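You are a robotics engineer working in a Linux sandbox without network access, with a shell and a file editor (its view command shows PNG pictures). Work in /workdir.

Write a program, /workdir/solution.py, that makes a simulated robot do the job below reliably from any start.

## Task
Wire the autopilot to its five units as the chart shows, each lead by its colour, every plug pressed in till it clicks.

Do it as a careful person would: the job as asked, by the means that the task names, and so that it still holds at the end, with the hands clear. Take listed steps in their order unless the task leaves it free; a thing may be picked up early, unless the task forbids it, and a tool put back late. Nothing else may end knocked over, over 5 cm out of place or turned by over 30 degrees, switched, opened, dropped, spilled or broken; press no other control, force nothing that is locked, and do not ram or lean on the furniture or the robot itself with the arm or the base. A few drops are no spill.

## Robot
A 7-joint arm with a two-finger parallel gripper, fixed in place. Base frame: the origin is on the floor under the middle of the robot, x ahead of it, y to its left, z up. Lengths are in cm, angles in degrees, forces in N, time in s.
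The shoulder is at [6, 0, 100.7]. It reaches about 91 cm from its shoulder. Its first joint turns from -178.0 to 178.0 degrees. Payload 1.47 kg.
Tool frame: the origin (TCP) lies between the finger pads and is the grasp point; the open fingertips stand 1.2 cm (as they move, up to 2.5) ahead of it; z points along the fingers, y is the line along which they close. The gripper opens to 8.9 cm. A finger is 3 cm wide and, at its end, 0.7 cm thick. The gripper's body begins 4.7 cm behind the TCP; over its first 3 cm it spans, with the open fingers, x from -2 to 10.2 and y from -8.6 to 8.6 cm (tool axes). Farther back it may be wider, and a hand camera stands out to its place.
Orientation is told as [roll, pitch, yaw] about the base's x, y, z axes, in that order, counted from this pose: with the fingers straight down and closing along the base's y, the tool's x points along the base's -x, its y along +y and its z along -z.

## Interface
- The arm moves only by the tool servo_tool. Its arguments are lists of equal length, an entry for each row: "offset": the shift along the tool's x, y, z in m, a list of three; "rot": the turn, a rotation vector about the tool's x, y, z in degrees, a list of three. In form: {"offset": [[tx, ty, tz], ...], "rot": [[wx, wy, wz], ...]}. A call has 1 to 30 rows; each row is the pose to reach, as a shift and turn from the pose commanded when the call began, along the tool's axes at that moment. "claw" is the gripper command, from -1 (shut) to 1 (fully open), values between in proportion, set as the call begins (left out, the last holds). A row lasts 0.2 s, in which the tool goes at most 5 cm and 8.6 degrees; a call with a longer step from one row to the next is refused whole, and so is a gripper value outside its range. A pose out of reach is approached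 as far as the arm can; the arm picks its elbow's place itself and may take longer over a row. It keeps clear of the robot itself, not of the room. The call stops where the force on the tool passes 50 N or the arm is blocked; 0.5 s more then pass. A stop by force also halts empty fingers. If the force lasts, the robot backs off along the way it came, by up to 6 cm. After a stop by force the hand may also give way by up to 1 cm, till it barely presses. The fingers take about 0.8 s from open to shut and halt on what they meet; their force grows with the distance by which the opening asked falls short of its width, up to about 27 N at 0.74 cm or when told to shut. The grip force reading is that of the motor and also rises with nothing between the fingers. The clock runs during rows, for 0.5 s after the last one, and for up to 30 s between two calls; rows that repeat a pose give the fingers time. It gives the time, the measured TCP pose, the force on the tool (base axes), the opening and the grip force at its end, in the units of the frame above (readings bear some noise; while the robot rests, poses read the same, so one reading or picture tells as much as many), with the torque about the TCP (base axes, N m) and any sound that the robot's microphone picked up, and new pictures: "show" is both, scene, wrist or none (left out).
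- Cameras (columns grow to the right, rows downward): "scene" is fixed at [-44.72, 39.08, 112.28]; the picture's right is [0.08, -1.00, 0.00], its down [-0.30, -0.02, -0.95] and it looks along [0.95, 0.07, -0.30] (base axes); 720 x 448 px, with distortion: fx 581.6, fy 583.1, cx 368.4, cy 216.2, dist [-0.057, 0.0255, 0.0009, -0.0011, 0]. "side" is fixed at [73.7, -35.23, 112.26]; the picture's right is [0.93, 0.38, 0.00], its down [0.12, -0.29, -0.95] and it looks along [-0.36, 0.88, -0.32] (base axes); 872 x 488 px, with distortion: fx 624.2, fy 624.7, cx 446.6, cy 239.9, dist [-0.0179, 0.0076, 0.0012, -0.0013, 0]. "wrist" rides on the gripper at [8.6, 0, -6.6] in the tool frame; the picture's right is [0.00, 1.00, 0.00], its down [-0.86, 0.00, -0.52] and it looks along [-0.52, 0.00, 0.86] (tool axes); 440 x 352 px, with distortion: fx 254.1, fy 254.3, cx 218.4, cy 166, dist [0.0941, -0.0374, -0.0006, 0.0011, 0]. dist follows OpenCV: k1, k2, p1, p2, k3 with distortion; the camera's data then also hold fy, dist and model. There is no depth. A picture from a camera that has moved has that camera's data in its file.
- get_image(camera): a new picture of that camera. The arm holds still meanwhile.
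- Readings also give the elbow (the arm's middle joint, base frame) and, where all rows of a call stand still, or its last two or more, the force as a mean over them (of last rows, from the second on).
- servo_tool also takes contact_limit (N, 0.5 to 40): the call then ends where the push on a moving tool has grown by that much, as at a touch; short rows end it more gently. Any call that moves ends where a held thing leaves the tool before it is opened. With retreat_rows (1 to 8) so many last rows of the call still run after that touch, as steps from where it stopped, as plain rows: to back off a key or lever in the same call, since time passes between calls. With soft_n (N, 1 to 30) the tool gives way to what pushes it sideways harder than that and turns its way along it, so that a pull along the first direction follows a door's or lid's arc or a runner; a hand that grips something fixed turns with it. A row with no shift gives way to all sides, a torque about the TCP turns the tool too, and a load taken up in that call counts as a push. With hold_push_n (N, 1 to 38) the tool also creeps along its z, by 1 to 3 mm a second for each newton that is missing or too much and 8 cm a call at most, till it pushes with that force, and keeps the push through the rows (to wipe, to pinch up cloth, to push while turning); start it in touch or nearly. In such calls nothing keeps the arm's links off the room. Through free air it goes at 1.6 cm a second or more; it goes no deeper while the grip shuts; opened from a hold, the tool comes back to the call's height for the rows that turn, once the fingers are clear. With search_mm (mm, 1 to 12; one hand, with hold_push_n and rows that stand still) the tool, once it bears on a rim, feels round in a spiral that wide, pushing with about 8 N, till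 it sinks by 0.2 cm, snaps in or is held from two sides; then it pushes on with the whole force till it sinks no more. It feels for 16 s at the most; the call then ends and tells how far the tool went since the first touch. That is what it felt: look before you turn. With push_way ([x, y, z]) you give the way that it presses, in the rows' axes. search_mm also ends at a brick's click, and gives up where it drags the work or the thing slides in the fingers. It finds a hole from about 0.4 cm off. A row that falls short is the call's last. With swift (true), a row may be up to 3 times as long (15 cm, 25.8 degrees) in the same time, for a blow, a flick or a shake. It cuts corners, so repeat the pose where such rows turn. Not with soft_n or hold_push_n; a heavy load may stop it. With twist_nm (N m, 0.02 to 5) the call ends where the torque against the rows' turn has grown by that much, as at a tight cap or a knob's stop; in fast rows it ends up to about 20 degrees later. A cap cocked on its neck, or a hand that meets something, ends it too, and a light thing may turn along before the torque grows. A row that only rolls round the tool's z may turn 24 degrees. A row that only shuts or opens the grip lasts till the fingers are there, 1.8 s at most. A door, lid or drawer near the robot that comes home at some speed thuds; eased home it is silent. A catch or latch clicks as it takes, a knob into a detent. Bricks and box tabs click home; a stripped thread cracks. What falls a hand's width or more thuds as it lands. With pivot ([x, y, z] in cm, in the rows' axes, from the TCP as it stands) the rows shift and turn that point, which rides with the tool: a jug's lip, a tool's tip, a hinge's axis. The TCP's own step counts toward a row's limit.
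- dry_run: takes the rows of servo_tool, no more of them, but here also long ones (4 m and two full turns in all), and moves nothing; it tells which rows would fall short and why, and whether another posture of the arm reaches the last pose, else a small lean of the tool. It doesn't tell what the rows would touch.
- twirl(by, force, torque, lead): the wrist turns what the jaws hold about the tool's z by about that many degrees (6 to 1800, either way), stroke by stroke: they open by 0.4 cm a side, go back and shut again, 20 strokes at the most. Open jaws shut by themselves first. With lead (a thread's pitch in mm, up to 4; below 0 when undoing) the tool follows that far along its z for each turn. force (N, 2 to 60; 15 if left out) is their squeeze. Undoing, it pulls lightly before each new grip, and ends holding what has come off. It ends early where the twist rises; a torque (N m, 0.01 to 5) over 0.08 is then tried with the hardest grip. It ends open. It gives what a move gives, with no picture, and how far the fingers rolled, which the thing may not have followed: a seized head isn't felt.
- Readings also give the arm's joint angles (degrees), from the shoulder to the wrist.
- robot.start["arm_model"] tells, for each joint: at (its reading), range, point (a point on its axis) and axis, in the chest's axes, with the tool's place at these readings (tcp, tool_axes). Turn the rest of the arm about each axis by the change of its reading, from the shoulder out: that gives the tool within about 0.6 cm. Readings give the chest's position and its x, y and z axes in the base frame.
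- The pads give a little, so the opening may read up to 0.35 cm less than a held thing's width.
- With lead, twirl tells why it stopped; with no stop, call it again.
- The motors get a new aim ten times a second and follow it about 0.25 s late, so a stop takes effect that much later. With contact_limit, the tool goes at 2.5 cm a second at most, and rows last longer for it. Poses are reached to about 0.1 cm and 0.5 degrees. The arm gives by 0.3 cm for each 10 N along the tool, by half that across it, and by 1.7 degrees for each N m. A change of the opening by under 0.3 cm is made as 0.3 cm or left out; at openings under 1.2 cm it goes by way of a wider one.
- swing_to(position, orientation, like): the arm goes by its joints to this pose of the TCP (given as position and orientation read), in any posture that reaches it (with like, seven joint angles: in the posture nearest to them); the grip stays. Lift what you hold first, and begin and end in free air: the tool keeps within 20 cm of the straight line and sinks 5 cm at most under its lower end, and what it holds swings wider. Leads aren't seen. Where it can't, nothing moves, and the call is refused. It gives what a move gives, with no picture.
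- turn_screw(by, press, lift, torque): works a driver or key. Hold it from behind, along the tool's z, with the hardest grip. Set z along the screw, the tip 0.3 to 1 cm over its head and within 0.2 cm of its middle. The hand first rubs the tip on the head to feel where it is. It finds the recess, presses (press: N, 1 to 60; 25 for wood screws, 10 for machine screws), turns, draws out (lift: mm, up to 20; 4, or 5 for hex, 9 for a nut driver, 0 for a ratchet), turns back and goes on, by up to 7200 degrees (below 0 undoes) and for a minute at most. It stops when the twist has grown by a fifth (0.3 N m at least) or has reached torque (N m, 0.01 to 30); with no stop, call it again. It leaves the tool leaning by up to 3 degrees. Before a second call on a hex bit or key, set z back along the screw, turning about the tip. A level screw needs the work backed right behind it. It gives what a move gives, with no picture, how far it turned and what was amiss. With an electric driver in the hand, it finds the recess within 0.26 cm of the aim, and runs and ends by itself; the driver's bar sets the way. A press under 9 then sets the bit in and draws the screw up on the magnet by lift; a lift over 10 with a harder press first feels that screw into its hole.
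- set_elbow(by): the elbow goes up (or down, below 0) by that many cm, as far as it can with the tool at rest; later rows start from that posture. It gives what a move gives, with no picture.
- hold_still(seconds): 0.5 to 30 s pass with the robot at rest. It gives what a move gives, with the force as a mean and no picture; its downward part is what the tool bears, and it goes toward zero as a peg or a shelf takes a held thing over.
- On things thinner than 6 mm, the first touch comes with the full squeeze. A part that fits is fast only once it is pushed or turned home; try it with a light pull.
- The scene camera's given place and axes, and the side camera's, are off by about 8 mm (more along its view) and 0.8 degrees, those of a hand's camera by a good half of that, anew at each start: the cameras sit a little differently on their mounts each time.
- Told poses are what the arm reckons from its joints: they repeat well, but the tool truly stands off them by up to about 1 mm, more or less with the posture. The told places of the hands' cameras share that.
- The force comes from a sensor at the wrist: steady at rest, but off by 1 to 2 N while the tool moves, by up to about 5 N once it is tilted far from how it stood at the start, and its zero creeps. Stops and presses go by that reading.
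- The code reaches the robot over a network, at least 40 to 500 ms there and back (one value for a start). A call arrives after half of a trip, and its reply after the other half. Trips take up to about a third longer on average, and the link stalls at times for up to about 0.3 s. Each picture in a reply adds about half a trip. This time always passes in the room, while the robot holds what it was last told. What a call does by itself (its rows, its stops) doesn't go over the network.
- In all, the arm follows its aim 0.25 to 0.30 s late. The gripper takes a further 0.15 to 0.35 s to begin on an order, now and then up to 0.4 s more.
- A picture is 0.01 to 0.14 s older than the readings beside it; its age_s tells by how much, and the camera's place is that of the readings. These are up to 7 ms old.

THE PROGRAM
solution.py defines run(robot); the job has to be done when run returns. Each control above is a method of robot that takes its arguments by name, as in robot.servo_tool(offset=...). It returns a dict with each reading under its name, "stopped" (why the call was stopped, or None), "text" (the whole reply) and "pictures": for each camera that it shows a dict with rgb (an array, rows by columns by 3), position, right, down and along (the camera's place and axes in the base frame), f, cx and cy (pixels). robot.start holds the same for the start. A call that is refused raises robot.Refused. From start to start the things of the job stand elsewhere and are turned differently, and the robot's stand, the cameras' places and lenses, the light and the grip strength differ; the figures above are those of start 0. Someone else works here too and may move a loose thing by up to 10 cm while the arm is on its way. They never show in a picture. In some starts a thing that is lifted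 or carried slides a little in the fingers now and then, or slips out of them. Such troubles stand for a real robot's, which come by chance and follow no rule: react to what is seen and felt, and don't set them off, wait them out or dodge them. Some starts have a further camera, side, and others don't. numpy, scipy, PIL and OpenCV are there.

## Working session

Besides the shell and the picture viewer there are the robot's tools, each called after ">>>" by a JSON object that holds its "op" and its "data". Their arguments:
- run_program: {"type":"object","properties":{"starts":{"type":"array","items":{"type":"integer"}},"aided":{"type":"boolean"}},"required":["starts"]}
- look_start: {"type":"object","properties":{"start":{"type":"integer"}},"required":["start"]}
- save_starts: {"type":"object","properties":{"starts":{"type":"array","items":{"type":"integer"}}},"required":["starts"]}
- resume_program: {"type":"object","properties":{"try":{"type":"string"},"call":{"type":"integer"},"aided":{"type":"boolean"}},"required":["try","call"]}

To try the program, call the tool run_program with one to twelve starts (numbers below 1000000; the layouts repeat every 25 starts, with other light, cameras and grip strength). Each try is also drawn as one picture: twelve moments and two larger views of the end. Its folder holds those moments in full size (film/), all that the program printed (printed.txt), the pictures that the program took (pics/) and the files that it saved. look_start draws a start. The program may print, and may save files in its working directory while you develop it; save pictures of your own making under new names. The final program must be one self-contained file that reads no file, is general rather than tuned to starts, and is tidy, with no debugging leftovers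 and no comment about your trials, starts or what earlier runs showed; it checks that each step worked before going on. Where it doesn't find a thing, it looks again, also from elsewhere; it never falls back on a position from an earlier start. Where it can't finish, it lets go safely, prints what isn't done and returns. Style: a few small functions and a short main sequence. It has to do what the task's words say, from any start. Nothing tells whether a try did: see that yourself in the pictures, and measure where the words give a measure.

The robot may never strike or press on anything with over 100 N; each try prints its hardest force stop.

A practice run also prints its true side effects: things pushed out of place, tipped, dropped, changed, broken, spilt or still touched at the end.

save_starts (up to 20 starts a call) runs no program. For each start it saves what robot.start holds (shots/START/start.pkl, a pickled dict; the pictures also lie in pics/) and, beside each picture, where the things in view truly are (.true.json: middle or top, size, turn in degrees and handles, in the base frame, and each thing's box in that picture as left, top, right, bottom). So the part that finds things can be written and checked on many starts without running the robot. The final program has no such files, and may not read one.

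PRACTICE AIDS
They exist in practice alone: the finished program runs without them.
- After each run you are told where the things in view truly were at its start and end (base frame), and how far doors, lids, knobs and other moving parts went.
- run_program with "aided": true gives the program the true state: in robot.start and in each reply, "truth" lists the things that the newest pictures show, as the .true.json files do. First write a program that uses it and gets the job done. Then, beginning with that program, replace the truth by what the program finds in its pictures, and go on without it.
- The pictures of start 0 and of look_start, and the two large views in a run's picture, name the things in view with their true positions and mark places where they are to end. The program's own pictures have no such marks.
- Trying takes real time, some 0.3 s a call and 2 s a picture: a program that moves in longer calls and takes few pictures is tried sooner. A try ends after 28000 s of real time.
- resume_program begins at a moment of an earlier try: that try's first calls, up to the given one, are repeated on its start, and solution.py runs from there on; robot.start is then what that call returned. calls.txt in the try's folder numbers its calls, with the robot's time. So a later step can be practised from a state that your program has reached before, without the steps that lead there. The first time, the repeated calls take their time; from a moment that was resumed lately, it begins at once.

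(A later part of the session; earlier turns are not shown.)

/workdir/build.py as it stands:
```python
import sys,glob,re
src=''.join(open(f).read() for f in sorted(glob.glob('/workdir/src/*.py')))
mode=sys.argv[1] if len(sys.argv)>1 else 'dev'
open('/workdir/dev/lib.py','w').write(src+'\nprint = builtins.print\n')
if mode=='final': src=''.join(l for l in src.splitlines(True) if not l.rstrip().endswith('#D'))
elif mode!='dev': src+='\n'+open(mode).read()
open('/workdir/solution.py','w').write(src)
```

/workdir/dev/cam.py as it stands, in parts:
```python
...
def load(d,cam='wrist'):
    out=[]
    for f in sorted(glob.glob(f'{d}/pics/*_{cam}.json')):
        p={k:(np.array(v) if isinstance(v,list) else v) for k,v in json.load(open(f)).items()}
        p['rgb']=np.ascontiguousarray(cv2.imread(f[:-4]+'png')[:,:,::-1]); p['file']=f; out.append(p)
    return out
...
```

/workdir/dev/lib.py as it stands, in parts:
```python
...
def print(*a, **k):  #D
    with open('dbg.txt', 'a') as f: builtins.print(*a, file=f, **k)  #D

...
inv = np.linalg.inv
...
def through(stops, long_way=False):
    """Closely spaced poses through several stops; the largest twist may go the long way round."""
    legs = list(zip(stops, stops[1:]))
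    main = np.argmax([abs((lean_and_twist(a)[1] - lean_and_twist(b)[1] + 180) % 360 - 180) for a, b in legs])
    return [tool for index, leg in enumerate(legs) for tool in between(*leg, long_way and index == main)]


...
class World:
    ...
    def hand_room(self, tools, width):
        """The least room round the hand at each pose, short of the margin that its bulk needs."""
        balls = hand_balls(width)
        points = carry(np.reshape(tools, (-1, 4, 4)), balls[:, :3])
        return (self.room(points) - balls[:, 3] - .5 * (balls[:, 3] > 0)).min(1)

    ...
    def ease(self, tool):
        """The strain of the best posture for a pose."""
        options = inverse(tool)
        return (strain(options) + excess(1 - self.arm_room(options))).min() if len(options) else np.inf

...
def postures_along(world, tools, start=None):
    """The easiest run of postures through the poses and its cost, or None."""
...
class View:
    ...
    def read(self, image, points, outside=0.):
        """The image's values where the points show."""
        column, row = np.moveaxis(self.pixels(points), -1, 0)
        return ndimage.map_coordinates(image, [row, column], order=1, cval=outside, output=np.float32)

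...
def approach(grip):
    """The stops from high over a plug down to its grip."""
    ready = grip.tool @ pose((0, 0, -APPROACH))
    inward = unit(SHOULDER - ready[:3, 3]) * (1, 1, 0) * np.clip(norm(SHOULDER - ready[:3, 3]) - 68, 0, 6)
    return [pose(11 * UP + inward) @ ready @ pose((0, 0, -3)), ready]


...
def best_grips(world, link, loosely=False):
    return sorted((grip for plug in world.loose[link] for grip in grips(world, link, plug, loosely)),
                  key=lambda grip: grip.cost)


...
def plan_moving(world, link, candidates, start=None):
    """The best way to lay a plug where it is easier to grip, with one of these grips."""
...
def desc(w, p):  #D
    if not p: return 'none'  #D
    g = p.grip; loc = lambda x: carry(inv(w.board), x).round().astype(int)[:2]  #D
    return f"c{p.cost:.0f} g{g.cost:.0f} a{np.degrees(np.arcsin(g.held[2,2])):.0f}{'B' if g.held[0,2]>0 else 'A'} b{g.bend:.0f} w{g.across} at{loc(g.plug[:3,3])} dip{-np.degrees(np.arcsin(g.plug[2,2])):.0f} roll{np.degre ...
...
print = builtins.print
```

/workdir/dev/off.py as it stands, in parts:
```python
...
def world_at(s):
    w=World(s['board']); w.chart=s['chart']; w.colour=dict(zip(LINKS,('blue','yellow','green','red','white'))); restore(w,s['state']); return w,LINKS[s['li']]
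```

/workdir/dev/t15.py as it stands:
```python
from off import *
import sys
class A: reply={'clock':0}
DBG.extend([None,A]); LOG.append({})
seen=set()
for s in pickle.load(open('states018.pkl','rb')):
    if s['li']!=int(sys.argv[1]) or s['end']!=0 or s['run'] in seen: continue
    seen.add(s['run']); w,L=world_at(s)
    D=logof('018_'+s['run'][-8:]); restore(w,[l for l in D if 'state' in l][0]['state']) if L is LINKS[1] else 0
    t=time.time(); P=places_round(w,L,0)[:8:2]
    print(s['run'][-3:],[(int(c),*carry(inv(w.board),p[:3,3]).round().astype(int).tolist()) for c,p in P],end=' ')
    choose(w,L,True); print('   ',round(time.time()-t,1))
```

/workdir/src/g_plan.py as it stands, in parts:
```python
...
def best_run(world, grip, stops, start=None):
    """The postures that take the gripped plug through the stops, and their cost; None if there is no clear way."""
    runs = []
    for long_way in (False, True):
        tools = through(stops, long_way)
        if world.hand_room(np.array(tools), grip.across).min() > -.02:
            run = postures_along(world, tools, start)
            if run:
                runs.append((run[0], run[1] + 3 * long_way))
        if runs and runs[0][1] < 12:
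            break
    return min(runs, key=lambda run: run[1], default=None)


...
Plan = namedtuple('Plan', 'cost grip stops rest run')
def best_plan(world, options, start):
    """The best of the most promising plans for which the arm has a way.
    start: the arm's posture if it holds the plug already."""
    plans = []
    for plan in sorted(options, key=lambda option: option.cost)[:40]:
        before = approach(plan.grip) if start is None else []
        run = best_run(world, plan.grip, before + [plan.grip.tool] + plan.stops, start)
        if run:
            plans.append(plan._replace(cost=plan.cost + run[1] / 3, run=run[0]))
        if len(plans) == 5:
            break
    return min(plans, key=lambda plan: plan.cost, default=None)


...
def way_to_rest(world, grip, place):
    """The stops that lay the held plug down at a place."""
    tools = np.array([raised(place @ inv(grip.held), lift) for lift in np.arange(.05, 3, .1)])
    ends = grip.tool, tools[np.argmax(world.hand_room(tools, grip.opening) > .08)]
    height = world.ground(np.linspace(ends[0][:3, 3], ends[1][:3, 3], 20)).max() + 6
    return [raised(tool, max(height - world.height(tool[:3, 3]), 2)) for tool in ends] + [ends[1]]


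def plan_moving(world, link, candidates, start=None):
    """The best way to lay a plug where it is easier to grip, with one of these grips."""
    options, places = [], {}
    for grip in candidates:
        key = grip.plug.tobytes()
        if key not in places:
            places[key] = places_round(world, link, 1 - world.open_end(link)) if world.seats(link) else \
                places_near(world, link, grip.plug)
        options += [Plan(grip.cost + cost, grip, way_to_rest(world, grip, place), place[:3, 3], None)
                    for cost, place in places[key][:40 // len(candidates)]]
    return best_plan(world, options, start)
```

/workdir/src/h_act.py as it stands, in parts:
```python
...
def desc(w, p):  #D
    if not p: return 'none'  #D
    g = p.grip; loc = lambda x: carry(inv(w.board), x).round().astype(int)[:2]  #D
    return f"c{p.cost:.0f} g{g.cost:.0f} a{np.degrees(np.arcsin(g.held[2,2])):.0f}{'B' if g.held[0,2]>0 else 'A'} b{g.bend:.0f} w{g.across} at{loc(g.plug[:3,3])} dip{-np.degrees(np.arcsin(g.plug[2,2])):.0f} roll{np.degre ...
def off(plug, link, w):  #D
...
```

```bash
cd /workdir && python3 - <<'E'
def sub(f,a,b,c=1):
    s=open(f).read(); assert a in s,(f,a); open(f,'w').write(s.replace(a,b,c))
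f='src/g_plan.py'
sub(f,'''        options += [Plan(grip.cost + cost, grip, way_to_rest(world, grip, place), place[:3, 3], None)
                    for cost, place in places[key][:40 // len(candidates)]]
    return best_plan(world, options, start)''','''        for cost, place in places[key][:15]:
            stops = way_to_rest(world, grip, place)
            cost += grip.cost + world.ease(stops[-1]) + 50 * (world.hand_room(np.array(stops), grip.opening).min() < 0)
            options.append(Plan(cost, grip, stops, place[:3, 3], None))
    return best_plan(world, options, start)''')
sub(f,'''    for plan in sorted(options, key=lambda option: option.cost)[:40]:
''','''    for plan in sorted((option for option in options if option.cost < 100), key=lambda option: option.cost)[:40]:
''')
sub('src/h_act.py','''(f" rest{loc(p.rest)}" if''','''(f" rest{loc(p.rest)} y{np.degrees(np.arctan2(*(inv(w.board)@p.stops[-1]@g.held)[1::-1,2])):.0f}" if''')
sub('src/h_act.py','''at{loc(g.plug[:3,3])} dip''','''at{loc(g.plug[:3,3])} y{np.degrees(np.arctan2(*(inv(w.board)@g.plug)[1::-1,2])):.0f} dip''')
E
python3 build.py; cd dev; python3 t15.py 1 | sed 's/\[(.*)\]//' | tr -d '\n' | sed 's/  *\([0-9.]*\)\(2[01][0-9] \)/ \1s\n\2/g'
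```

```text
200  yellow 0 plan none move none t 0 n 1 10.0s
201  yellow 0 plan none move none t 0 n 1 9.9s
202  yellow 0 plan none move none t 0 n 1 10.5s
203  yellow 0 plan c25 g6 a50B b-1 w1.7 at[-26  11] y15 dip-0 roll0 rest[0 0] y-136 move none t 0 n 1 13.7s
204  yellow 0 plan none move none t 0 n 1 9.8s
205  yellow 0 plan c22 g4 a60B b-1 w1.7 at[-24   2] y-16 dip-0 roll0 rest[0 0] y-41 move none t 0 n 1 4.9s
206  yellow 0 plan none move c11 g3 a-20B b-1 w1.7 at[-27  12] y-18 dip-0 roll0 rest[-24   1] y62 t 0 n 1 9.6s
208  yellow 0 plan none move c9 g3 a-20A b-1 w1.7 at[-26  13] y-7 dip-0 roll0 rest[-24  11] y73 t 0 n 1 6.6s
209  yellow 0 plan none move c8 g3 a20B b-1 w1.7 at[-24   9] y0 dip-0 roll-0 rest[-33  14] y80 t 0 n 1 6.4s
210  yellow 0 plan none move none t 0 n 1 6.0s
211  yellow 0 plan c25 g8 a60B b-1 w1.7 at[-23   9] y27 dip-0 roll0 rest[0 0] y119 move none t 0 n 1 3.8s
212  yellow 0 plan c23 g7 a35A b-1 w1.7 at[-24   9] y3 dip-0 roll0 rest[ 0 -1] y-85 move none t 0 n 1    3.6
```

```bash
cd /workdir/dev && cat > t18.py <<'E'
from off import *
import sys,lib
def bp(world,options,start):
    O=sorted(options,key=lambda o:o.cost)[:40]
    for p in O[::4]:
        st=approach(p.grip)+[p.grip.tool]+p.stops; T=np.array(through(st)); r=world.hand_room(T,p.grip.across)
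        print(desc(world,p),np.array([min(world.ease(t),99) for t in st]).astype(int).tolist(),'room',r.min().round(2),r.argmin(),len(T),'run',(lambda x:x and round(x[1]))(postures_along(world,list(T))))
lib.best_plan=bp
for r in sys.argv[1:]:
    d='018_start'+r; D=pickle.load(open(f'../runs/{d}/log.pkl','rb')); s=dict(board=D['board'],chart=D['chart'],state=[l for l in D['log'] if 'state' in l][0]['state'],li=1)
    w,L=world_at(s); plan_moving(w,L,best_grips(w,L,True)[:10]); print()
E
python3 t18.py 201 210
```

```text
c4 g1 a0A b-1 w1.7 at[-25   9] y-0 dip-0 roll-0 rest[-25  14] y80 [0, 0, 0, 0, 0, 0] room -0.02 7 23 run 2
c5 g1 a0A b-1 w1.7 at[-25   9] y-0 dip-0 roll-0 rest[-27  12] y80 [0, 0, 0, 0, 0, 0] room -0.02 7 23 run 2
c6 g2 a-0B b1 w1.7 at[-25  14] y-0 dip-0 roll0 rest[-27  12] y80 [0, 0, 0, 0, 0, 0] room -0.02 7 22 run 4
c6 g2 a-0A b-1 w1.7 at[-25   9] y-0 dip-0 roll-0 rest[-23  12] y80 [0, 0, 0, 0, 0, 0] room -0.06 7 26 run 2
c7 g2 a-0A b-1 w1.7 at[-25   9] y-0 dip-0 roll-0 rest[-27  12] y80 [0, 0, 0, 0, 0, 0] room -0.06 7 26 run 2
c7 g1 a0A b-1 w1.7 at[-25   9] y-0 dip-0 roll-0 rest[-34   1] y80 [0, 0, 0, 0, 0, 0] room -0.02 7 23 run 2
c8 g1 a0A b-1 w1.7 at[-25   9] y-0 dip-0 roll-0 rest[-27   3] y55 [0, 0, 0, 0, 0, 0] room -0.02 7 20 run 2
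c8 g1 a0A b-1 w1.7 at[-25   9] y-0 dip-0 roll-0 rest[-25   1] y55 [0, 0, 0, 0, 0, 0] room -0.02 7 20 run 3
c8 g1 a0A b-1 w1.7 at[-25   9] y-0 dip-0 roll-0 rest[-27  -1] y55 [0, 0, 0, 0, 0, 0] room -0.02 7 20 run 3
c8 g1 a0A b-1 w1.7 at[-25   9] y-0 dip-0 roll-0 rest[-29   1] y55 [0, 0, 0, 0, 0, 0] room -0.02 7 20 run 2

c6 g4 a0B b1 w1.7 at[-14  22] y-25 dip-0 roll-0 rest[-16  20] y55 [0, 0, 0, 0, 0, 0] room -2.26 16 23 run 2
c6 g4 a0A b1 w1.7 at[-14  22] y-25 dip-0 roll-0 rest[-14  18] y55 [0, 0, 0, 0, 0, 0] room -0.02 7 23 run 3
c7 g4 a0A b1 w1.7 at[-14  22] y-25 dip-0 roll-0 rest[-22  13] y55 [0, 0, 0, 0, 0, 0] room -0.02 7 23 run 3
c7 g4 a0A b1 w1.7 at[-14  22] y-25 dip-0 roll-0 rest[-20  20] y55 [0, 0, 0, 0, 0, 0] room -0.02 7 23 run 2
c7 g4 a0A b1 w1.7 at[-14  22] y-25 dip-0 roll-0 rest[-25  16] y55 [0, 0, 0, 0, 0, 0] room -0.02 7 23 run 2
c8 g5 a-0A b1 w1.7 at[-14  22] y-25 dip-0 roll-0 rest[-18  18] y55 [0, 0, 0, 0, 0, 0] room -0.06 7 21 run 2
c8 g5 a0A b1 w1.7 at[-14  22] y-25 dip-0 roll-0 rest[-18  18] y55 [0, 0, 0, 0, 0, 0] room -0.06 7 26 run 3
c8 g5 a-0A b1 w1.7 at[-14  22] y-25 dip-0 roll-0 rest[-22  18] y55 [0, 0, 0, 0, 0, 0] room -0.06 7 21 run 2
c9 g5 a0B b1 w1.7 at[-14  22] y-25 dip-0 roll-0 rest[-22  13] y55 [0, 0, 0, 0, 0, 0] room -0.06 7 26 run 3
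c9 g5 a0A b1 w1.7 at[-14  22] y-25 dip-0 roll-0 rest[-20  16] y55 [0, 0, 0, 0, 0, 0] room -0.06 7 26 run 3
```

```bash
cd /workdir && sed -i 's/grip.across).min() > -.02:/grip.across).min() > -.15:/' src/g_plan.py && python3 build.py; cd dev; python3 t15.py 1 | sed 's/\[(.*)\]//' | tr -d '\n' | sed 's/  *\([0-9.]*\)\(2[01][0-9] \)/ \1s\n\2/g; s/ dip-*0 roll-*0//g; s/ t 0 n 1//g'; echo; for i in 0 2; do python3 t15.py $i | tr -d '\n' | sed 's/  *\([0-9.]*\)\(2[01][0-9] \)/ \1s\n\2/g; s/ dip-*0 roll-*0//g; s/ t 0 n 1//g' | cut -c1-170; echo; done
```

```text
200  yellow 0 plan none move c25 g15 a20B b-1 w1.7 at[-26  12] y29 rest[-26  12] y109 9.2s
201  yellow 0 plan none move c5 g1 a0B b-1 w1.7 at[-25   9] y-0 rest[-23  12] y80 11.7s
202  yellow 0 plan none move c4 g1 a-0B b-1 w1.7 at[-28  13] y-4 rest[-22  15] y51 12.0s
203  yellow 0 plan c25 g6 a50B b-1 w1.7 at[-26  11] y15 rest[0 0] y-136 move c3 g1 a-0B b1 w1.7 at[-27  14] y14 rest[-22  14] y44 12.5s
204  yellow 0 plan none move c4 g1 a-0A b-1 w1.7 at[-24  14] y-15 rest[-24  14] y65 8.4s
205  yellow 0 plan c22 g4 a60B b-1 w1.7 at[-24   2] y-16 rest[0 0] y-41 move none 5.2s
206  yellow 0 plan none move c10 g3 a0B b-1 w1.7 at[-27  12] y-18 rest[-22  12] y62 10.1s
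208  yellow 0 plan none move c5 g1 a0B b-1 w1.7 at[-26  13] y-7 rest[-26  13] y73 9.2s
209  yellow 0 plan none move c5 g1 a0A b-1 w1.7 at[-24   9] y0 rest[-29  14] y80 10.4s
210  yellow 0 plan none move c7 g4 a0A b1 w1.7 at[-14  22] y-25 rest[-16  20] y55 9.2s
211  yellow 0 plan c25 g8 a60B b-1 w1.7 at[-23   9] y27 rest[0 0] y119 move none 4.2s
212  yellow 0 plan c23 g7 a35A b-1 w1.7 at[-24   9] y3 rest[ 0 -1] y-85 move none    6.2
200 [(2, 0, -1, 4), (3, -28, 2, 1), (3, -28, 5, 1), (4, -22, 16, 1)] blue 0 plan c56 g41 a20A b-1 w1.7 at[-23   1] y11 rest[ 0 -1] y-104 move c18 g13 a-0A b1 w1.7 at[-24 
201 [(0, -34, 1, 1), (2, -34, 5, 1), (3, -31, 5, 1), (4, -34, 8, 1)] blue 0 plan c13 g2 a20A b1 w1.7 at[-23   6] y1 rest[-34   1] y-112 move none 3.3s
202 [(0, -34, 5, 1), (1, -34, 8, 1), (2, -31, 2, 1), (2, -28, 5, 1)] blue 0 plan c15 g2 a20A b1 w1.7 at[-23   6] y0 rest[-34   8] y-96 move none 3.6s
203 [(0, -34, 5, 1), (0, -33, 11, 1), (1, -27, 19, 1), (2, -29, 13, 1)] blue 0 plan c16 g3 a55B b-1 w1.7 at[-22   1] y-2 rest[-27  19] y-51 move none 6.1s
204 [(0, 0, -1, 4), (0, -34, 5, 1), (2, -31, 7, 1), (2, -31, 2, 1)] blue 0 plan c18 g5 a45B b-1 w1.7 at[-27   1] y-2 rest[ 0 -1] y-169 move none 4.5s
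205 [(0, -34, 5, 1), (0, -33, 11, 1), (1, -27, 19, 1), (1, -30, 17, 1)] blue 0 plan c19 g4 a55B b1 w1.7 at[-29   4] y-6 rest[-27  19] y-109 move none 5.0s
206 [(0, -34, 1, 1), (1, -34, 8, 1), (2, -31, 2, 1), (2, -28, 5, 1)] blue 0 plan c18 g4 a20A b1 w1.7 at[-24   6] y-0 rest[-34   8] y-84 move none 3.7s
208 [(0, -34, 8, 1), (2, -28, 7, 1), (3, -31, 5, 1), (4, -34, 5, 1)] blue 0 plan c13 g2 a20A b1 w1.7 at[-26   6] y1 rest[-34   8] y-89 move none 4.1s
209 [(2, -34, 5, 1), (4, -34, 8, 1), (5, -33, -2, 1), (5, -24, 5, 1)] blue 0 plan c17 g3 a20A b1 w1.7 at[-24   6] y5 rest[-34   8] y-94 move none 5.8s
210 [(0, 0, -1, 4), (0, -34, 8, 1), (0, -33, 11, 1), (1, -27, 19, 1)] blue 0 plan c11 g2 a60B b1 w1.7 at[-23   6] y11 rest[-34   8] y66 move none 4.4s
211 [(0, 0, -1, 4), (0, -34, 5, 1), (0, -31, 14, 1), (2, -31, 5, 1)] blue 0 plan c23 g7 a20A b1 w1.7 at[-28   6] y-2 rest[-34   5] y-92 move none 3.1s
212 [(0, -34, 8, 1), (0, -34, 5, 1), (2, -30, 10, 1), (2, -31, 5, 1)] blue 0 plan c18 g6 a20A b1 w1.7 at[-24   6] y-0 rest[-34   8] y-74 move none    3.4

200 [(0, 34, 8, 1), (1, 31, 14, 1), (2, 30, 10, 1), (2, 27, 9, 1)] green 0 plan c14 g2 a14A b1 w1.2 at[24  8] y-178 rest[27  9] y-74 move none 6.0s
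201 [(0, 0, -1, 4), (0, 34, 8, 1), (0, 30, 17, 1), (1, 24, 21, 1)] green 0 plan c5 g0 a14A b1 w1.2 at[27  5] y-173 rest[ 0 -1] y-31 move none 6.0s
202 [(0, 0, -1, 4), (1, 31, 14, 1), (2, 29, 13, 1), (2, 30, 10, 1)] green 0 plan c6 g0 a14A b1 w1.2 at[25 10] y170 rest[ 0 -1] y30 move none 5.6s
203 [(0, 0, -1, 4), (2, 29, 13, 1), (3, 27, 15, 1), (3, 25, 13, 1)] green 0 plan c6 g0 a14A b1 w1.2 at[24  8] y-169 rest[ 0 -1] y56 move none 5.1s
204 [(0, 0, -1, 4), (2, 31, 7, 1), (4, 27, 9, 1), (6, 34, 1, 1)] green 0 plan c8 g0 a14A b1 w1.2 at[25  6] y-152 rest[ 0 -1] y-49 move none 2.7s
205 [(0, 0, -1, 4), (1, 31, 14, 1), (2, 30, 10, 1), (2, 26, 11, 1)] green 0 plan c6 g0 a14A b1 w1.2 at[24 10] y-156 rest[ 0 -1] y7 move none 3.2s
206 [(0, 0, -1, 4), (0, 34, 8, 1), (0, 31, 14, 1), (1, 27, 19, 1)] green 0 plan c7 g0 a14A b1 w1.2 at[27  8] y175 rest[ 0 -1] y-51 move none 2.7s
208 [(0, 0, -1, 4), (0, 34, 8, 1), (2, 30, 10, 1), (2, 28, 7, 1)] green 0 plan c4 g0 a14A b-1 w1.2 at[26  9] y161 rest[34  8] y120 move none 3.9s
209 [(0, 0, -1, 4), (0, 34, 1, 1), (0, 34, 5, 1), (1, 30, 17, 1)] green 0 plan c4 g0 a14A b-1 w1.2 at[24  6] y179 rest[34  1] y-20 move none 3.7s
210 [(0, 0, -1, 4), (2, 31, 7, 1), (3, 27, 9, 1), (5, 24, 5, 1)] green 0 plan c8 g0 a14A b1 w1.2 at[26  4] y150 rest[ 0 -1] y157 move none 6.1s
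211 [(0, 0, -1, 4), (0, 34, 8, 1), (1, 31, 14, 1), (1, 30, 17, 1)] green 0 plan c15 g4 a14A b1 w1.2 at[24 15] y150 rest[ 0 -1] y-87 move none 3.1s
212 [(0, 0, -1, 4), (0, 34, 5, 1), (1, 31, 14, 1), (1, 27, 19, 1)] green 0 plan c8 g0 a14A b1 w1.2 at[25  5] y153 rest[ 0 -1] y63 move none    4.8
```

```bash
cd /workdir && wc -l src/*.py && cat src/a_base.py src/b_kin.py src/c_world.py
```

```text
  116 src/a_base.py
  118 src/b_kin.py
  118 src/c_world.py
  108 src/d_arm.py
  202 src/e_see.py
  215 src/f_leads.py
  264 src/g_plan.py
  278 src/h_act.py
 1419 total
"""Wires the autopilot to its five units: looks, picks up each plug and presses it in till it clicks.

Lengths are in cm and angles in degrees. Poses are 4 x 4 matrices in the base frame.
The board's frame lies on the table under the autopilot, x to the right, y away from the robot.
A plug's frame lies in its front face, z along the pin, y along the wide side.
"""
from collections import namedtuple
from contextlib import suppress
from functools import cached_property
from itertools import product

import cv2
import numpy as np
from scipy import ndimage
from scipy.optimize import least_squares, linear_sum_assignment
from scipy.spatial import cKDTree
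from scipy.spatial.transform import Rotation
from scipy.special import ndtr
import pickle, time  #D
np.set_printoptions(precision=2, suppress=True, linewidth=200)  #D
LOG = []  #D
import builtins  #D
def print(*a, **k):  #D
    with open('dbg.txt', 'a') as f: builtins.print(*a, file=f, **k)  #D

# ---------------------------------------------------------------- the parts

# sockets: the unit's and the autopilot's; hole and body: width, and thickness or 0 if round;
# line: the ends of the lead's line on the chart.
Link = namedtuple('Link', 'name sockets hole body pin line')
LINKS = (
    Link('GPS', ((-15, 4.7, 2.8), (-4.2, 2.3, 3.2)), (1.3, .55), (1.7, 1.2), .9, ((-15.8, 17.3), (-4.5, 14.6))),
    Link('RADIO', ((0, 8.5, 3.2), (0, 2.3, 3.2)), (1.25, .85), (1.7, 1.2), 1.3, ((0, 21.8), (0, 14.6))),
    Link('HEIGHT', ((15, 4.7, 3.2), (4.2, 2.3, 3.2)), (.42, 0), (1.2, 0), 1.4, ((15.8, 17.4), (4.4, 14.6))),
    Link('PWR', ((-15, -3.3, 3.), (-4.2, -2.3, 3.2)), (.62, 0), (1.2, 0), 1., ((-15.8, 7.9), (-4.5, 9.1))),
    Link('BUZZER', ((15, -3.3, 2.8), (4.2, -2.3, 3.2)), (.42, 0), (1.2, 0), 1.4, ((15.8, 8.1), (4.4, 9.1))),
)
# The plate, the autopilot and the units: x from, x to, y from, y to, height.
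CASES = ((-19.2, 19.2, -7, 11.8, .6), (-6.3, 6.3, -4.5, 4.6, 3.2), (-3.7, 3.7, 6.2, 10, 3.2),
         (-17.8, -12.2, 1.4, 7.2, 2.8), (12.2, 17.8, 1.9, 6.8, 3.2),
         (-17.8, -12.2, -5.8, -1.2, 3.), (12.2, 17.8, -5.8, -1.4, 2.8))
BODY, RELIEF = 2.6, .9
CHART_WIDTH, CHART_HEIGHT, CHART_LEAN = 42, 30.5, 18
BENCH_HEIGHT = 73
REGION = 22  # half the width of what one survey takes in
FACE_CLEAR = .3  # how far the pads stay behind a plug's face
APPROACH, HOVER = 4, .9  # the last straight way to a plug, and of a pin to its socket
GIVE = .5  # how much the hand gives along the fingers, as a share of how much across them
RELEASE = 1.3  # how far the jaws open to let go
DRAG = .25  # the share by which a plug that is set down gets drawn in by its cord
TETHER = 20  # how far apart a lead's strain reliefs may get
STANDING = -.75  # a plug whose pin points down more steeply than this stands
LEVEL = np.array([2000, .3, 3, .3, 2000, 2000])  # how firmly a fit holds a level plug's shifts and turns
# Shares of red, green and blue, with the plate's beige taken as grey.
CHROMA = {'red': (.57, .21, .22), 'yellow': (.455, .395, .15), 'green': (.21, .475, .315),
          'blue': (.17, .275, .555), 'white': (.31, .325, .365), 'paper orange': (.43, .335, .235)}
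COLOURS = ('red', 'yellow', 'green', 'blue', 'white')
UP = np.array([0, 0, 1.])


class Trouble(Exception):
    """A step did not work."""


class OutOfReach(Trouble):
    """The hand cannot get at a plug."""


# ---------------------------------------------------------------- poses

def unit(v):
    return v / np.linalg.norm(v, axis=-1, keepdims=True)


def norm(v):
    return np.linalg.norm(v, axis=-1)


def heading(angle):
    return np.array([np.cos(np.radians(angle)), np.sin(np.radians(angle)), 0])


def pose(place=(0, 0, 0), axes=np.eye(3)):
    out = np.eye(4)
    out[:3, :3], out[:3, 3] = axes, place
    return out


def turn(x=0, y=0, z=0):
    return pose(axes=Rotation.from_rotvec([x, y, z], degrees=True).as_matrix())


def aimed(place, z, x):
    """The pose at place with this z axis and its x axis as near to x as can be."""
    z = unit(np.asarray(z, float))
    y = unit(np.cross(z, x))
    return pose(place, np.c_[np.cross(y, z), y, z])


def raised(frame, height):
    return pose(UP * height) @ frame


def carry(frame, points):
    """Points given in a frame, or in each of a stack of frames, seen from outside."""
    points = np.asarray(points, float)
    if frame.ndim == 2:
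        return points @ frame[:3, :3].T + frame[:3, 3]
    return points @ np.swapaxes(frame[:, :3, :3], 1, 2) + frame[:, None, :3, 3]


def grid(*axes):
    return np.stack(np.meshgrid(*axes, indexing='ij'), -1).reshape(-1, len(axes)).astype(float)


inv = np.linalg.inv


# ---------------------------------------------------------------- the arm's build

SHOULDER, MAST = np.array([6, 0, 100.7]), np.array([-10, 17.])
UPPER, FORE, HAND = np.array([5.25, 0, 29.3]), np.array([-7.75, 0, 34.25]), np.array([-7.6, 0, 24.7])
LOW, HIGH = np.array([-175, -116, -175, -3, -175, -95, -175]), np.array([175, 118, 175, 181, 175, 178, 175])
JOINT_WEIGHT = np.array([.6, 1.5, .6, 1.5, .7, 1, .5])
DOWN = turn(y=180)
MOUNT = aimed((8.6, 0, -6.6), (-.517, 0, .856), (0, 1, 0))
TIP, WIDE = 2.5, 8.87
# The hand's bulk behind the fingers, as balls: x, y, z, radius.
BULK = np.array([(0, y, z, r) for y in (-2.4, 0, 2.4) for z, r in ((-7.5, 2.9), (-10.5, 3.5), (-13.5, 3.7))]
                + [(-4.2, y, z, 1.9) for y in (-1.5, 1.5) for z in (-9.2, -11.3)]
                + [(9.1, 0, -8.5, 2.1), (6.3, 0, -10.8, 1.2), (0, 0, -18, 5), (0, 0, -24, 6)])
# One finger with its levers, y counted from the pad.
FINGER = np.array([(x, y, z, 0) for x in (-1.5, -.5, .5, 1.5) for y in (0, .7) for z in (TIP, 1.7, .8, -.4, -1.7)]
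                  + [(x, 1.25, z, 0) for x in (-.85, .85) for z in (1.5, .3, -.9)]
                  + [(0, .8, -2.3, 1.4), (0, 2.3, -3.4, 1.5), (0, 3.6, -4.3, 1.6), (0, 3.2, -6.3, 1.6)])


def finger(width, side):
    return (FINGER + [0, width / 2, -1.3 * excess((width - 2) / (WIDE - 2)), 0]) * [1, side, 1, 1]


def hand_balls(width):
    return np.vstack([finger(width, 1), finger(width, -1), BULK])


def spin(angles, axis):
    return Rotation.from_rotvec(np.outer(angles, np.eye(3)[axis])).as_matrix()


def forward(postures):
    """The tool's poses, the elbows and the wrists of a stack of postures."""
    q = np.radians(np.atleast_2d(postures)).T
    upper = spin(q[0], 2) @ spin(q[1], 1) @ spin(q[2], 2)
    fore = upper @ spin(q[3], 1)
    hand = fore @ spin(q[4], 2) @ spin(q[5], 1)
    elbow = SHOULDER + upper @ UPPER
    wrist = elbow + fore @ FORE
    tools = np.tile(np.eye(4), (len(hand), 1, 1))
    tools[:, :3, :3], tools[:, :3, 3] = hand @ spin(q[6] + np.pi, 2), wrist + hand @ HAND
    return tools, elbow, wrist


def inverse(tool):
    """The postures that reach a pose, found in closed form for each angle of the last joint."""
    q7 = np.radians(np.arange(-170, 170.1, 2.5))
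    hand = tool[:3, :3] @ spin(-q7 - np.pi, 2)
    reach = tool[:3, 3] - hand @ HAND - SHOULDER
    bend = (norm(reach) ** 2 - UPPER @ UPPER - FORE @ FORE) / (2 * norm(UPPER) * norm(FORE))
    q7, hand, reach, bend = (v[abs(bend) < 1] for v in (q7, hand, reach, bend))
    if not len(q7):
        return np.zeros((0, 7))
    q4 = np.arccos(bend) + np.arctan2(UPPER[0], UPPER[2]) - np.arctan2(FORE[0], FORE[2])
    elbow = spin(q4, 1)
    w, w0 = unit(reach), unit(UPPER + elbow @ FORE)
    n0 = np.cross([0, 1., 0], w0)
    along = (hand[:, :, 1] * w).sum(1)
    across = hand[:, :, 1] - along[:, None] * w + 1e-9
    cos = -(elbow[:, :, 2] * w0).sum(1) * along / ((elbow[:, :, 2] * n0).sum(1) * norm(across))
    sin = np.sqrt(np.maximum(1 - cos ** 2, 0))
    found = []
    for swivel, flip in product((1, -1), (1, -1)):
        n = cos[:, None] * unit(across) + swivel * sin[:, None] * np.cross(w, unit(across))
        upper = np.stack([n, np.cross(w, n), w], -1) @ np.stack([n0, np.cross(w0, n0), w0], -2)
        rest = np.swapaxes(upper @ elbow, 1, 2) @ hand
        found.append(np.c_[np.arctan2(flip * upper[:, 1, 2], flip * upper[:, 0, 2]),
                           flip * np.arccos(np.clip(upper[:, 2, 2], -1, 1)),
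                           np.arctan2(flip * upper[:, 2, 1], -flip * upper[:, 2, 0]), q4,
                           np.arctan2(-rest[:, 0, 1], rest[:, 1, 1]),
                           np.arctan2(-rest[:, 2, 0], rest[:, 2, 2]), q7][abs(cos) < 1])
    found = np.degrees(np.vstack(found))
    return found[((found > LOW + 4) & (found < HIGH - 4)).all(1)]


def excess(value):
    return np.maximum(value, 0) ** 2


def strain(postures):
    """How awkward postures are: near the mast, the robot's own body or a joint's end, or with a low elbow."""
    q = np.atleast_2d(postures)
    _, elbow, wrist = forward(q)
    upper_end = SHOULDER + spin(np.radians(q[:, 0]), 2) @ spin(np.radians(q[:, 1]), 1) @ UP * UPPER[2]
    mast = np.min([norm(p[:, :2] - MAST) for p in (upper_end, elbow, (elbow + wrist) / 2, wrist)], 0)
    return (.3 * excess(17 - mast) + .03 * excess(116 - elbow[:, 2]) + .1 * excess(88 - wrist[:, 2])
            + .03 * excess(q[:, 3] - 150) + .02 * excess(38 - q[:, 3]) + .004 * excess(15 - abs(q[:, 5]))
            + .01 * excess(abs(q[:, [0, 4, 6]]) - [140, 150, 155]).sum(1) + .001 * excess(abs(q[:, 2]) - 55)
            + .02 * excess(-70 - q[:, 5]) + .02 * excess(q[:, 5] - 140) + .0005 * excess(abs(q[:, 4]) - 80))


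def lean_and_twist(tool):
    """A pose's turn, split into the lean of the fingers and the heading of the camera's side."""
    z = tool[:3, 2]
    axis = np.cross(z, UP) + 1e-12
    lean = unit(axis) * np.arctan2(norm(axis), -z[2])
    x = Rotation.from_rotvec(-lean).as_matrix() @ tool[:3, 0]
    return lean, np.degrees(np.arctan2(x[1], x[0]))


def between(first, last, long_way=False):
    """Closely spaced poses from one pose to another, twisting the short or the long way round."""
    (lean0, twist0), (lean1, twist1) = lean_and_twist(first), lean_and_twist(last)
    twist = (twist1 - twist0 + 180) % 360 - 180
    twist -= 360 * np.sign(twist) * long_way
    shift = last[:3, 3] - first[:3, 3]
    steps = int(max(norm(shift) / 2.5, np.hypot(np.degrees(norm(lean1 - lean0)), twist) / 7.5)) + 1
    return [pose(first[:3, 3] + f * shift, Rotation.from_rotvec(lean0 + f * (lean1 - lean0)).as_matrix())
            @ turn(z=twist0 + f * twist - 180) @ DOWN for f in np.arange(1, steps + 1) / steps]


def through(stops, long_way=False):
    """Closely spaced poses through several stops; the largest twist may go the long way round."""
    legs = list(zip(stops, stops[1:]))
    main = np.argmax([abs((lean_and_twist(a)[1] - lean_and_twist(b)[1] + 180) % 360 - 180) for a, b in legs])
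    return [tool for index, leg in enumerate(legs) for tool in between(*leg, long_way and index == main)]


# ---------------------------------------------------------------- what is known of the room

class World:
    """The board, the chart, the seated plugs and the leads, as last seen."""

    def __init__(self, board):
        self.board, self.chart = board, None
        self.front = np.degrees(np.arctan2(-board[1, 1], -board[0, 1]))
        self.colour = {}
        self.seated = set()
        self.leads = {link: np.zeros((0, 3)) for link in LINKS}
        self.loose = {link: [] for link in LINKS}
        self.expected, self.standing, self.failed = {}, {}, []

    def socket(self, link, end):
        return carry(self.board, link.sockets[end])

    def home(self, link, end, lean=0):
        """A plug's pose in its socket."""
        return aimed(self.socket(link, end), -UP, heading(self.front + lean))

    def seats(self, link):
        return [self.home(link, end) for end in (0, 1) if (link, end) in self.seated]

    def open_end(self, link):
        return next((end for end in (0, 1) if (link, end) not in self.seated), None)

    def unfinished(self):
        return [link for link in LINKS if self.open_end(link) is not None]

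    def height(self, points):
        return points[..., 2] - self.board[2, 3]

    def ground(self, points):
        """The height of the top that lies under each point: the table's, the plate's or a case's."""
        x, y, _ = np.moveaxis(carry(inv(self.board), points), -1, 0)
        return np.max([top * ((x0 < x) & (x < x1) & (y0 < y) & (y < y1)) for x0, x1, y0, y1, top in CASES], 0)

    def solids(self):
        """Boxes, each as the pose of its middle and its half sizes."""
        boxes = [(self.board @ pose(((x0 + x1) / 2, (y0 + y1) / 2, 0)), ((x1 - x0) / 2, (y1 - y0) / 2, top))
                 for x0, x1, y0, y1, top in CASES]
        boxes += [(self.board @ pose(link.sockets[end]), (link.body[0] / 2, .6, BODY + RELIEF))
                  for link, end in self.seated]
        if self.chart is None:
            return boxes + [(self.board @ pose((0, 36, 0)), (40, 20, CHART_HEIGHT))]
        return boxes + [(self.chart @ pose((0, 8, CHART_HEIGHT / 2)), (CHART_WIDTH / 2, 8, CHART_HEIGHT / 2))]

    def gap(self, points):
        """The distance from points to the nearest solid thing on the table."""
        gaps = []
        for frame, half in self.solids():
            out = abs(carry(inv(frame), points)) - half
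            gaps.append(norm(np.maximum(out, 0)) + np.minimum(out.max(-1), 0))
        return np.min(gaps, 0)

    def room(self, points):
        return np.minimum(self.gap(points), self.height(points))

    def hand_room(self, tools, width):
        """The least room round the hand at each pose, short of the margin that its bulk needs."""
        balls = hand_balls(width)
        points = carry(np.reshape(tools, (-1, 4, 4)), balls[:, :3])
        return (self.room(points) - balls[:, 3] - .5 * (balls[:, 3] > 0)).min(1)

    def arm_room(self, postures):
        """The least room round the forearm in each posture."""
        _, elbow, wrist = forward(postures)
        points = np.stack([elbow + f * (wrist - elbow) for f in (.3, .65, 1)], 1)
        return self.room(points).min(1) - 8

    def ease(self, tool):
        """The strain of the best posture for a pose."""
        options = inverse(tool)
        return (strain(options) + excess(1 - self.arm_room(options))).min() if len(options) else np.inf

    def cords(self, but=None):
        return np.vstack([points for link, points in self.leads.items() if link is not but])

    def lofty(self, postures, floor):
        """Whether each posture is clear of everything, with the whole hand this high over the table."""
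        tools, balls = forward(postures)[0], hand_balls(WIDE)[::3]
        points = carry(tools, balls[:, :3])
        low = (self.height(points) - balls[:, 3]).min(1)
        room = (cKDTree(np.vstack([self.cords(), -UP])).query(points)[0] - balls[:, 3]).min(1)
        return (low > floor) & (np.minimum(self.hand_room(tools, WIDE), room) > 2) & (self.arm_room(postures) > 1)


def postures_along(world, tools, start=None):
    """The easiest run of postures through the poses and its cost, or None."""
    last, cost, trail = None if start is None else start[None], np.zeros(1), []
    for tool in tools:
        options = inverse(tool)
        if not len(options):
            return None
        load = strain(options) + excess(1 - world.arm_room(options))
        keep = load < load.min() + 25
        options, load = options[keep], load[keep]
        if last is None:
            links, cost = np.zeros(len(options), int), load
        else:
            steps = .006 * (((options[:, None] - last) * JOINT_WEIGHT) ** 2).sum(2) + cost
            links, cost = steps.argmin(1), steps.min(1) + .2 * load
        trail.append((options, links))
        last = options
    cost += load
    run, index = [], cost.argmin()
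    for options, links in trail[::-1]:
        run.insert(0, options[index])
        index = links[index]
    run = np.array(run if start is None else [start] + run)
    places = forward(run)[0][:, :3, 3]
    stray = norm(forward((run[1:] + run[:-1]) / 2)[0][:, :3, 3] - (places[1:] + places[:-1]) / 2)
    if stray.max() > 2 or world.arm_room(run).min() < -1:
        return None
    return run[-len(tools):], cost.min()
```

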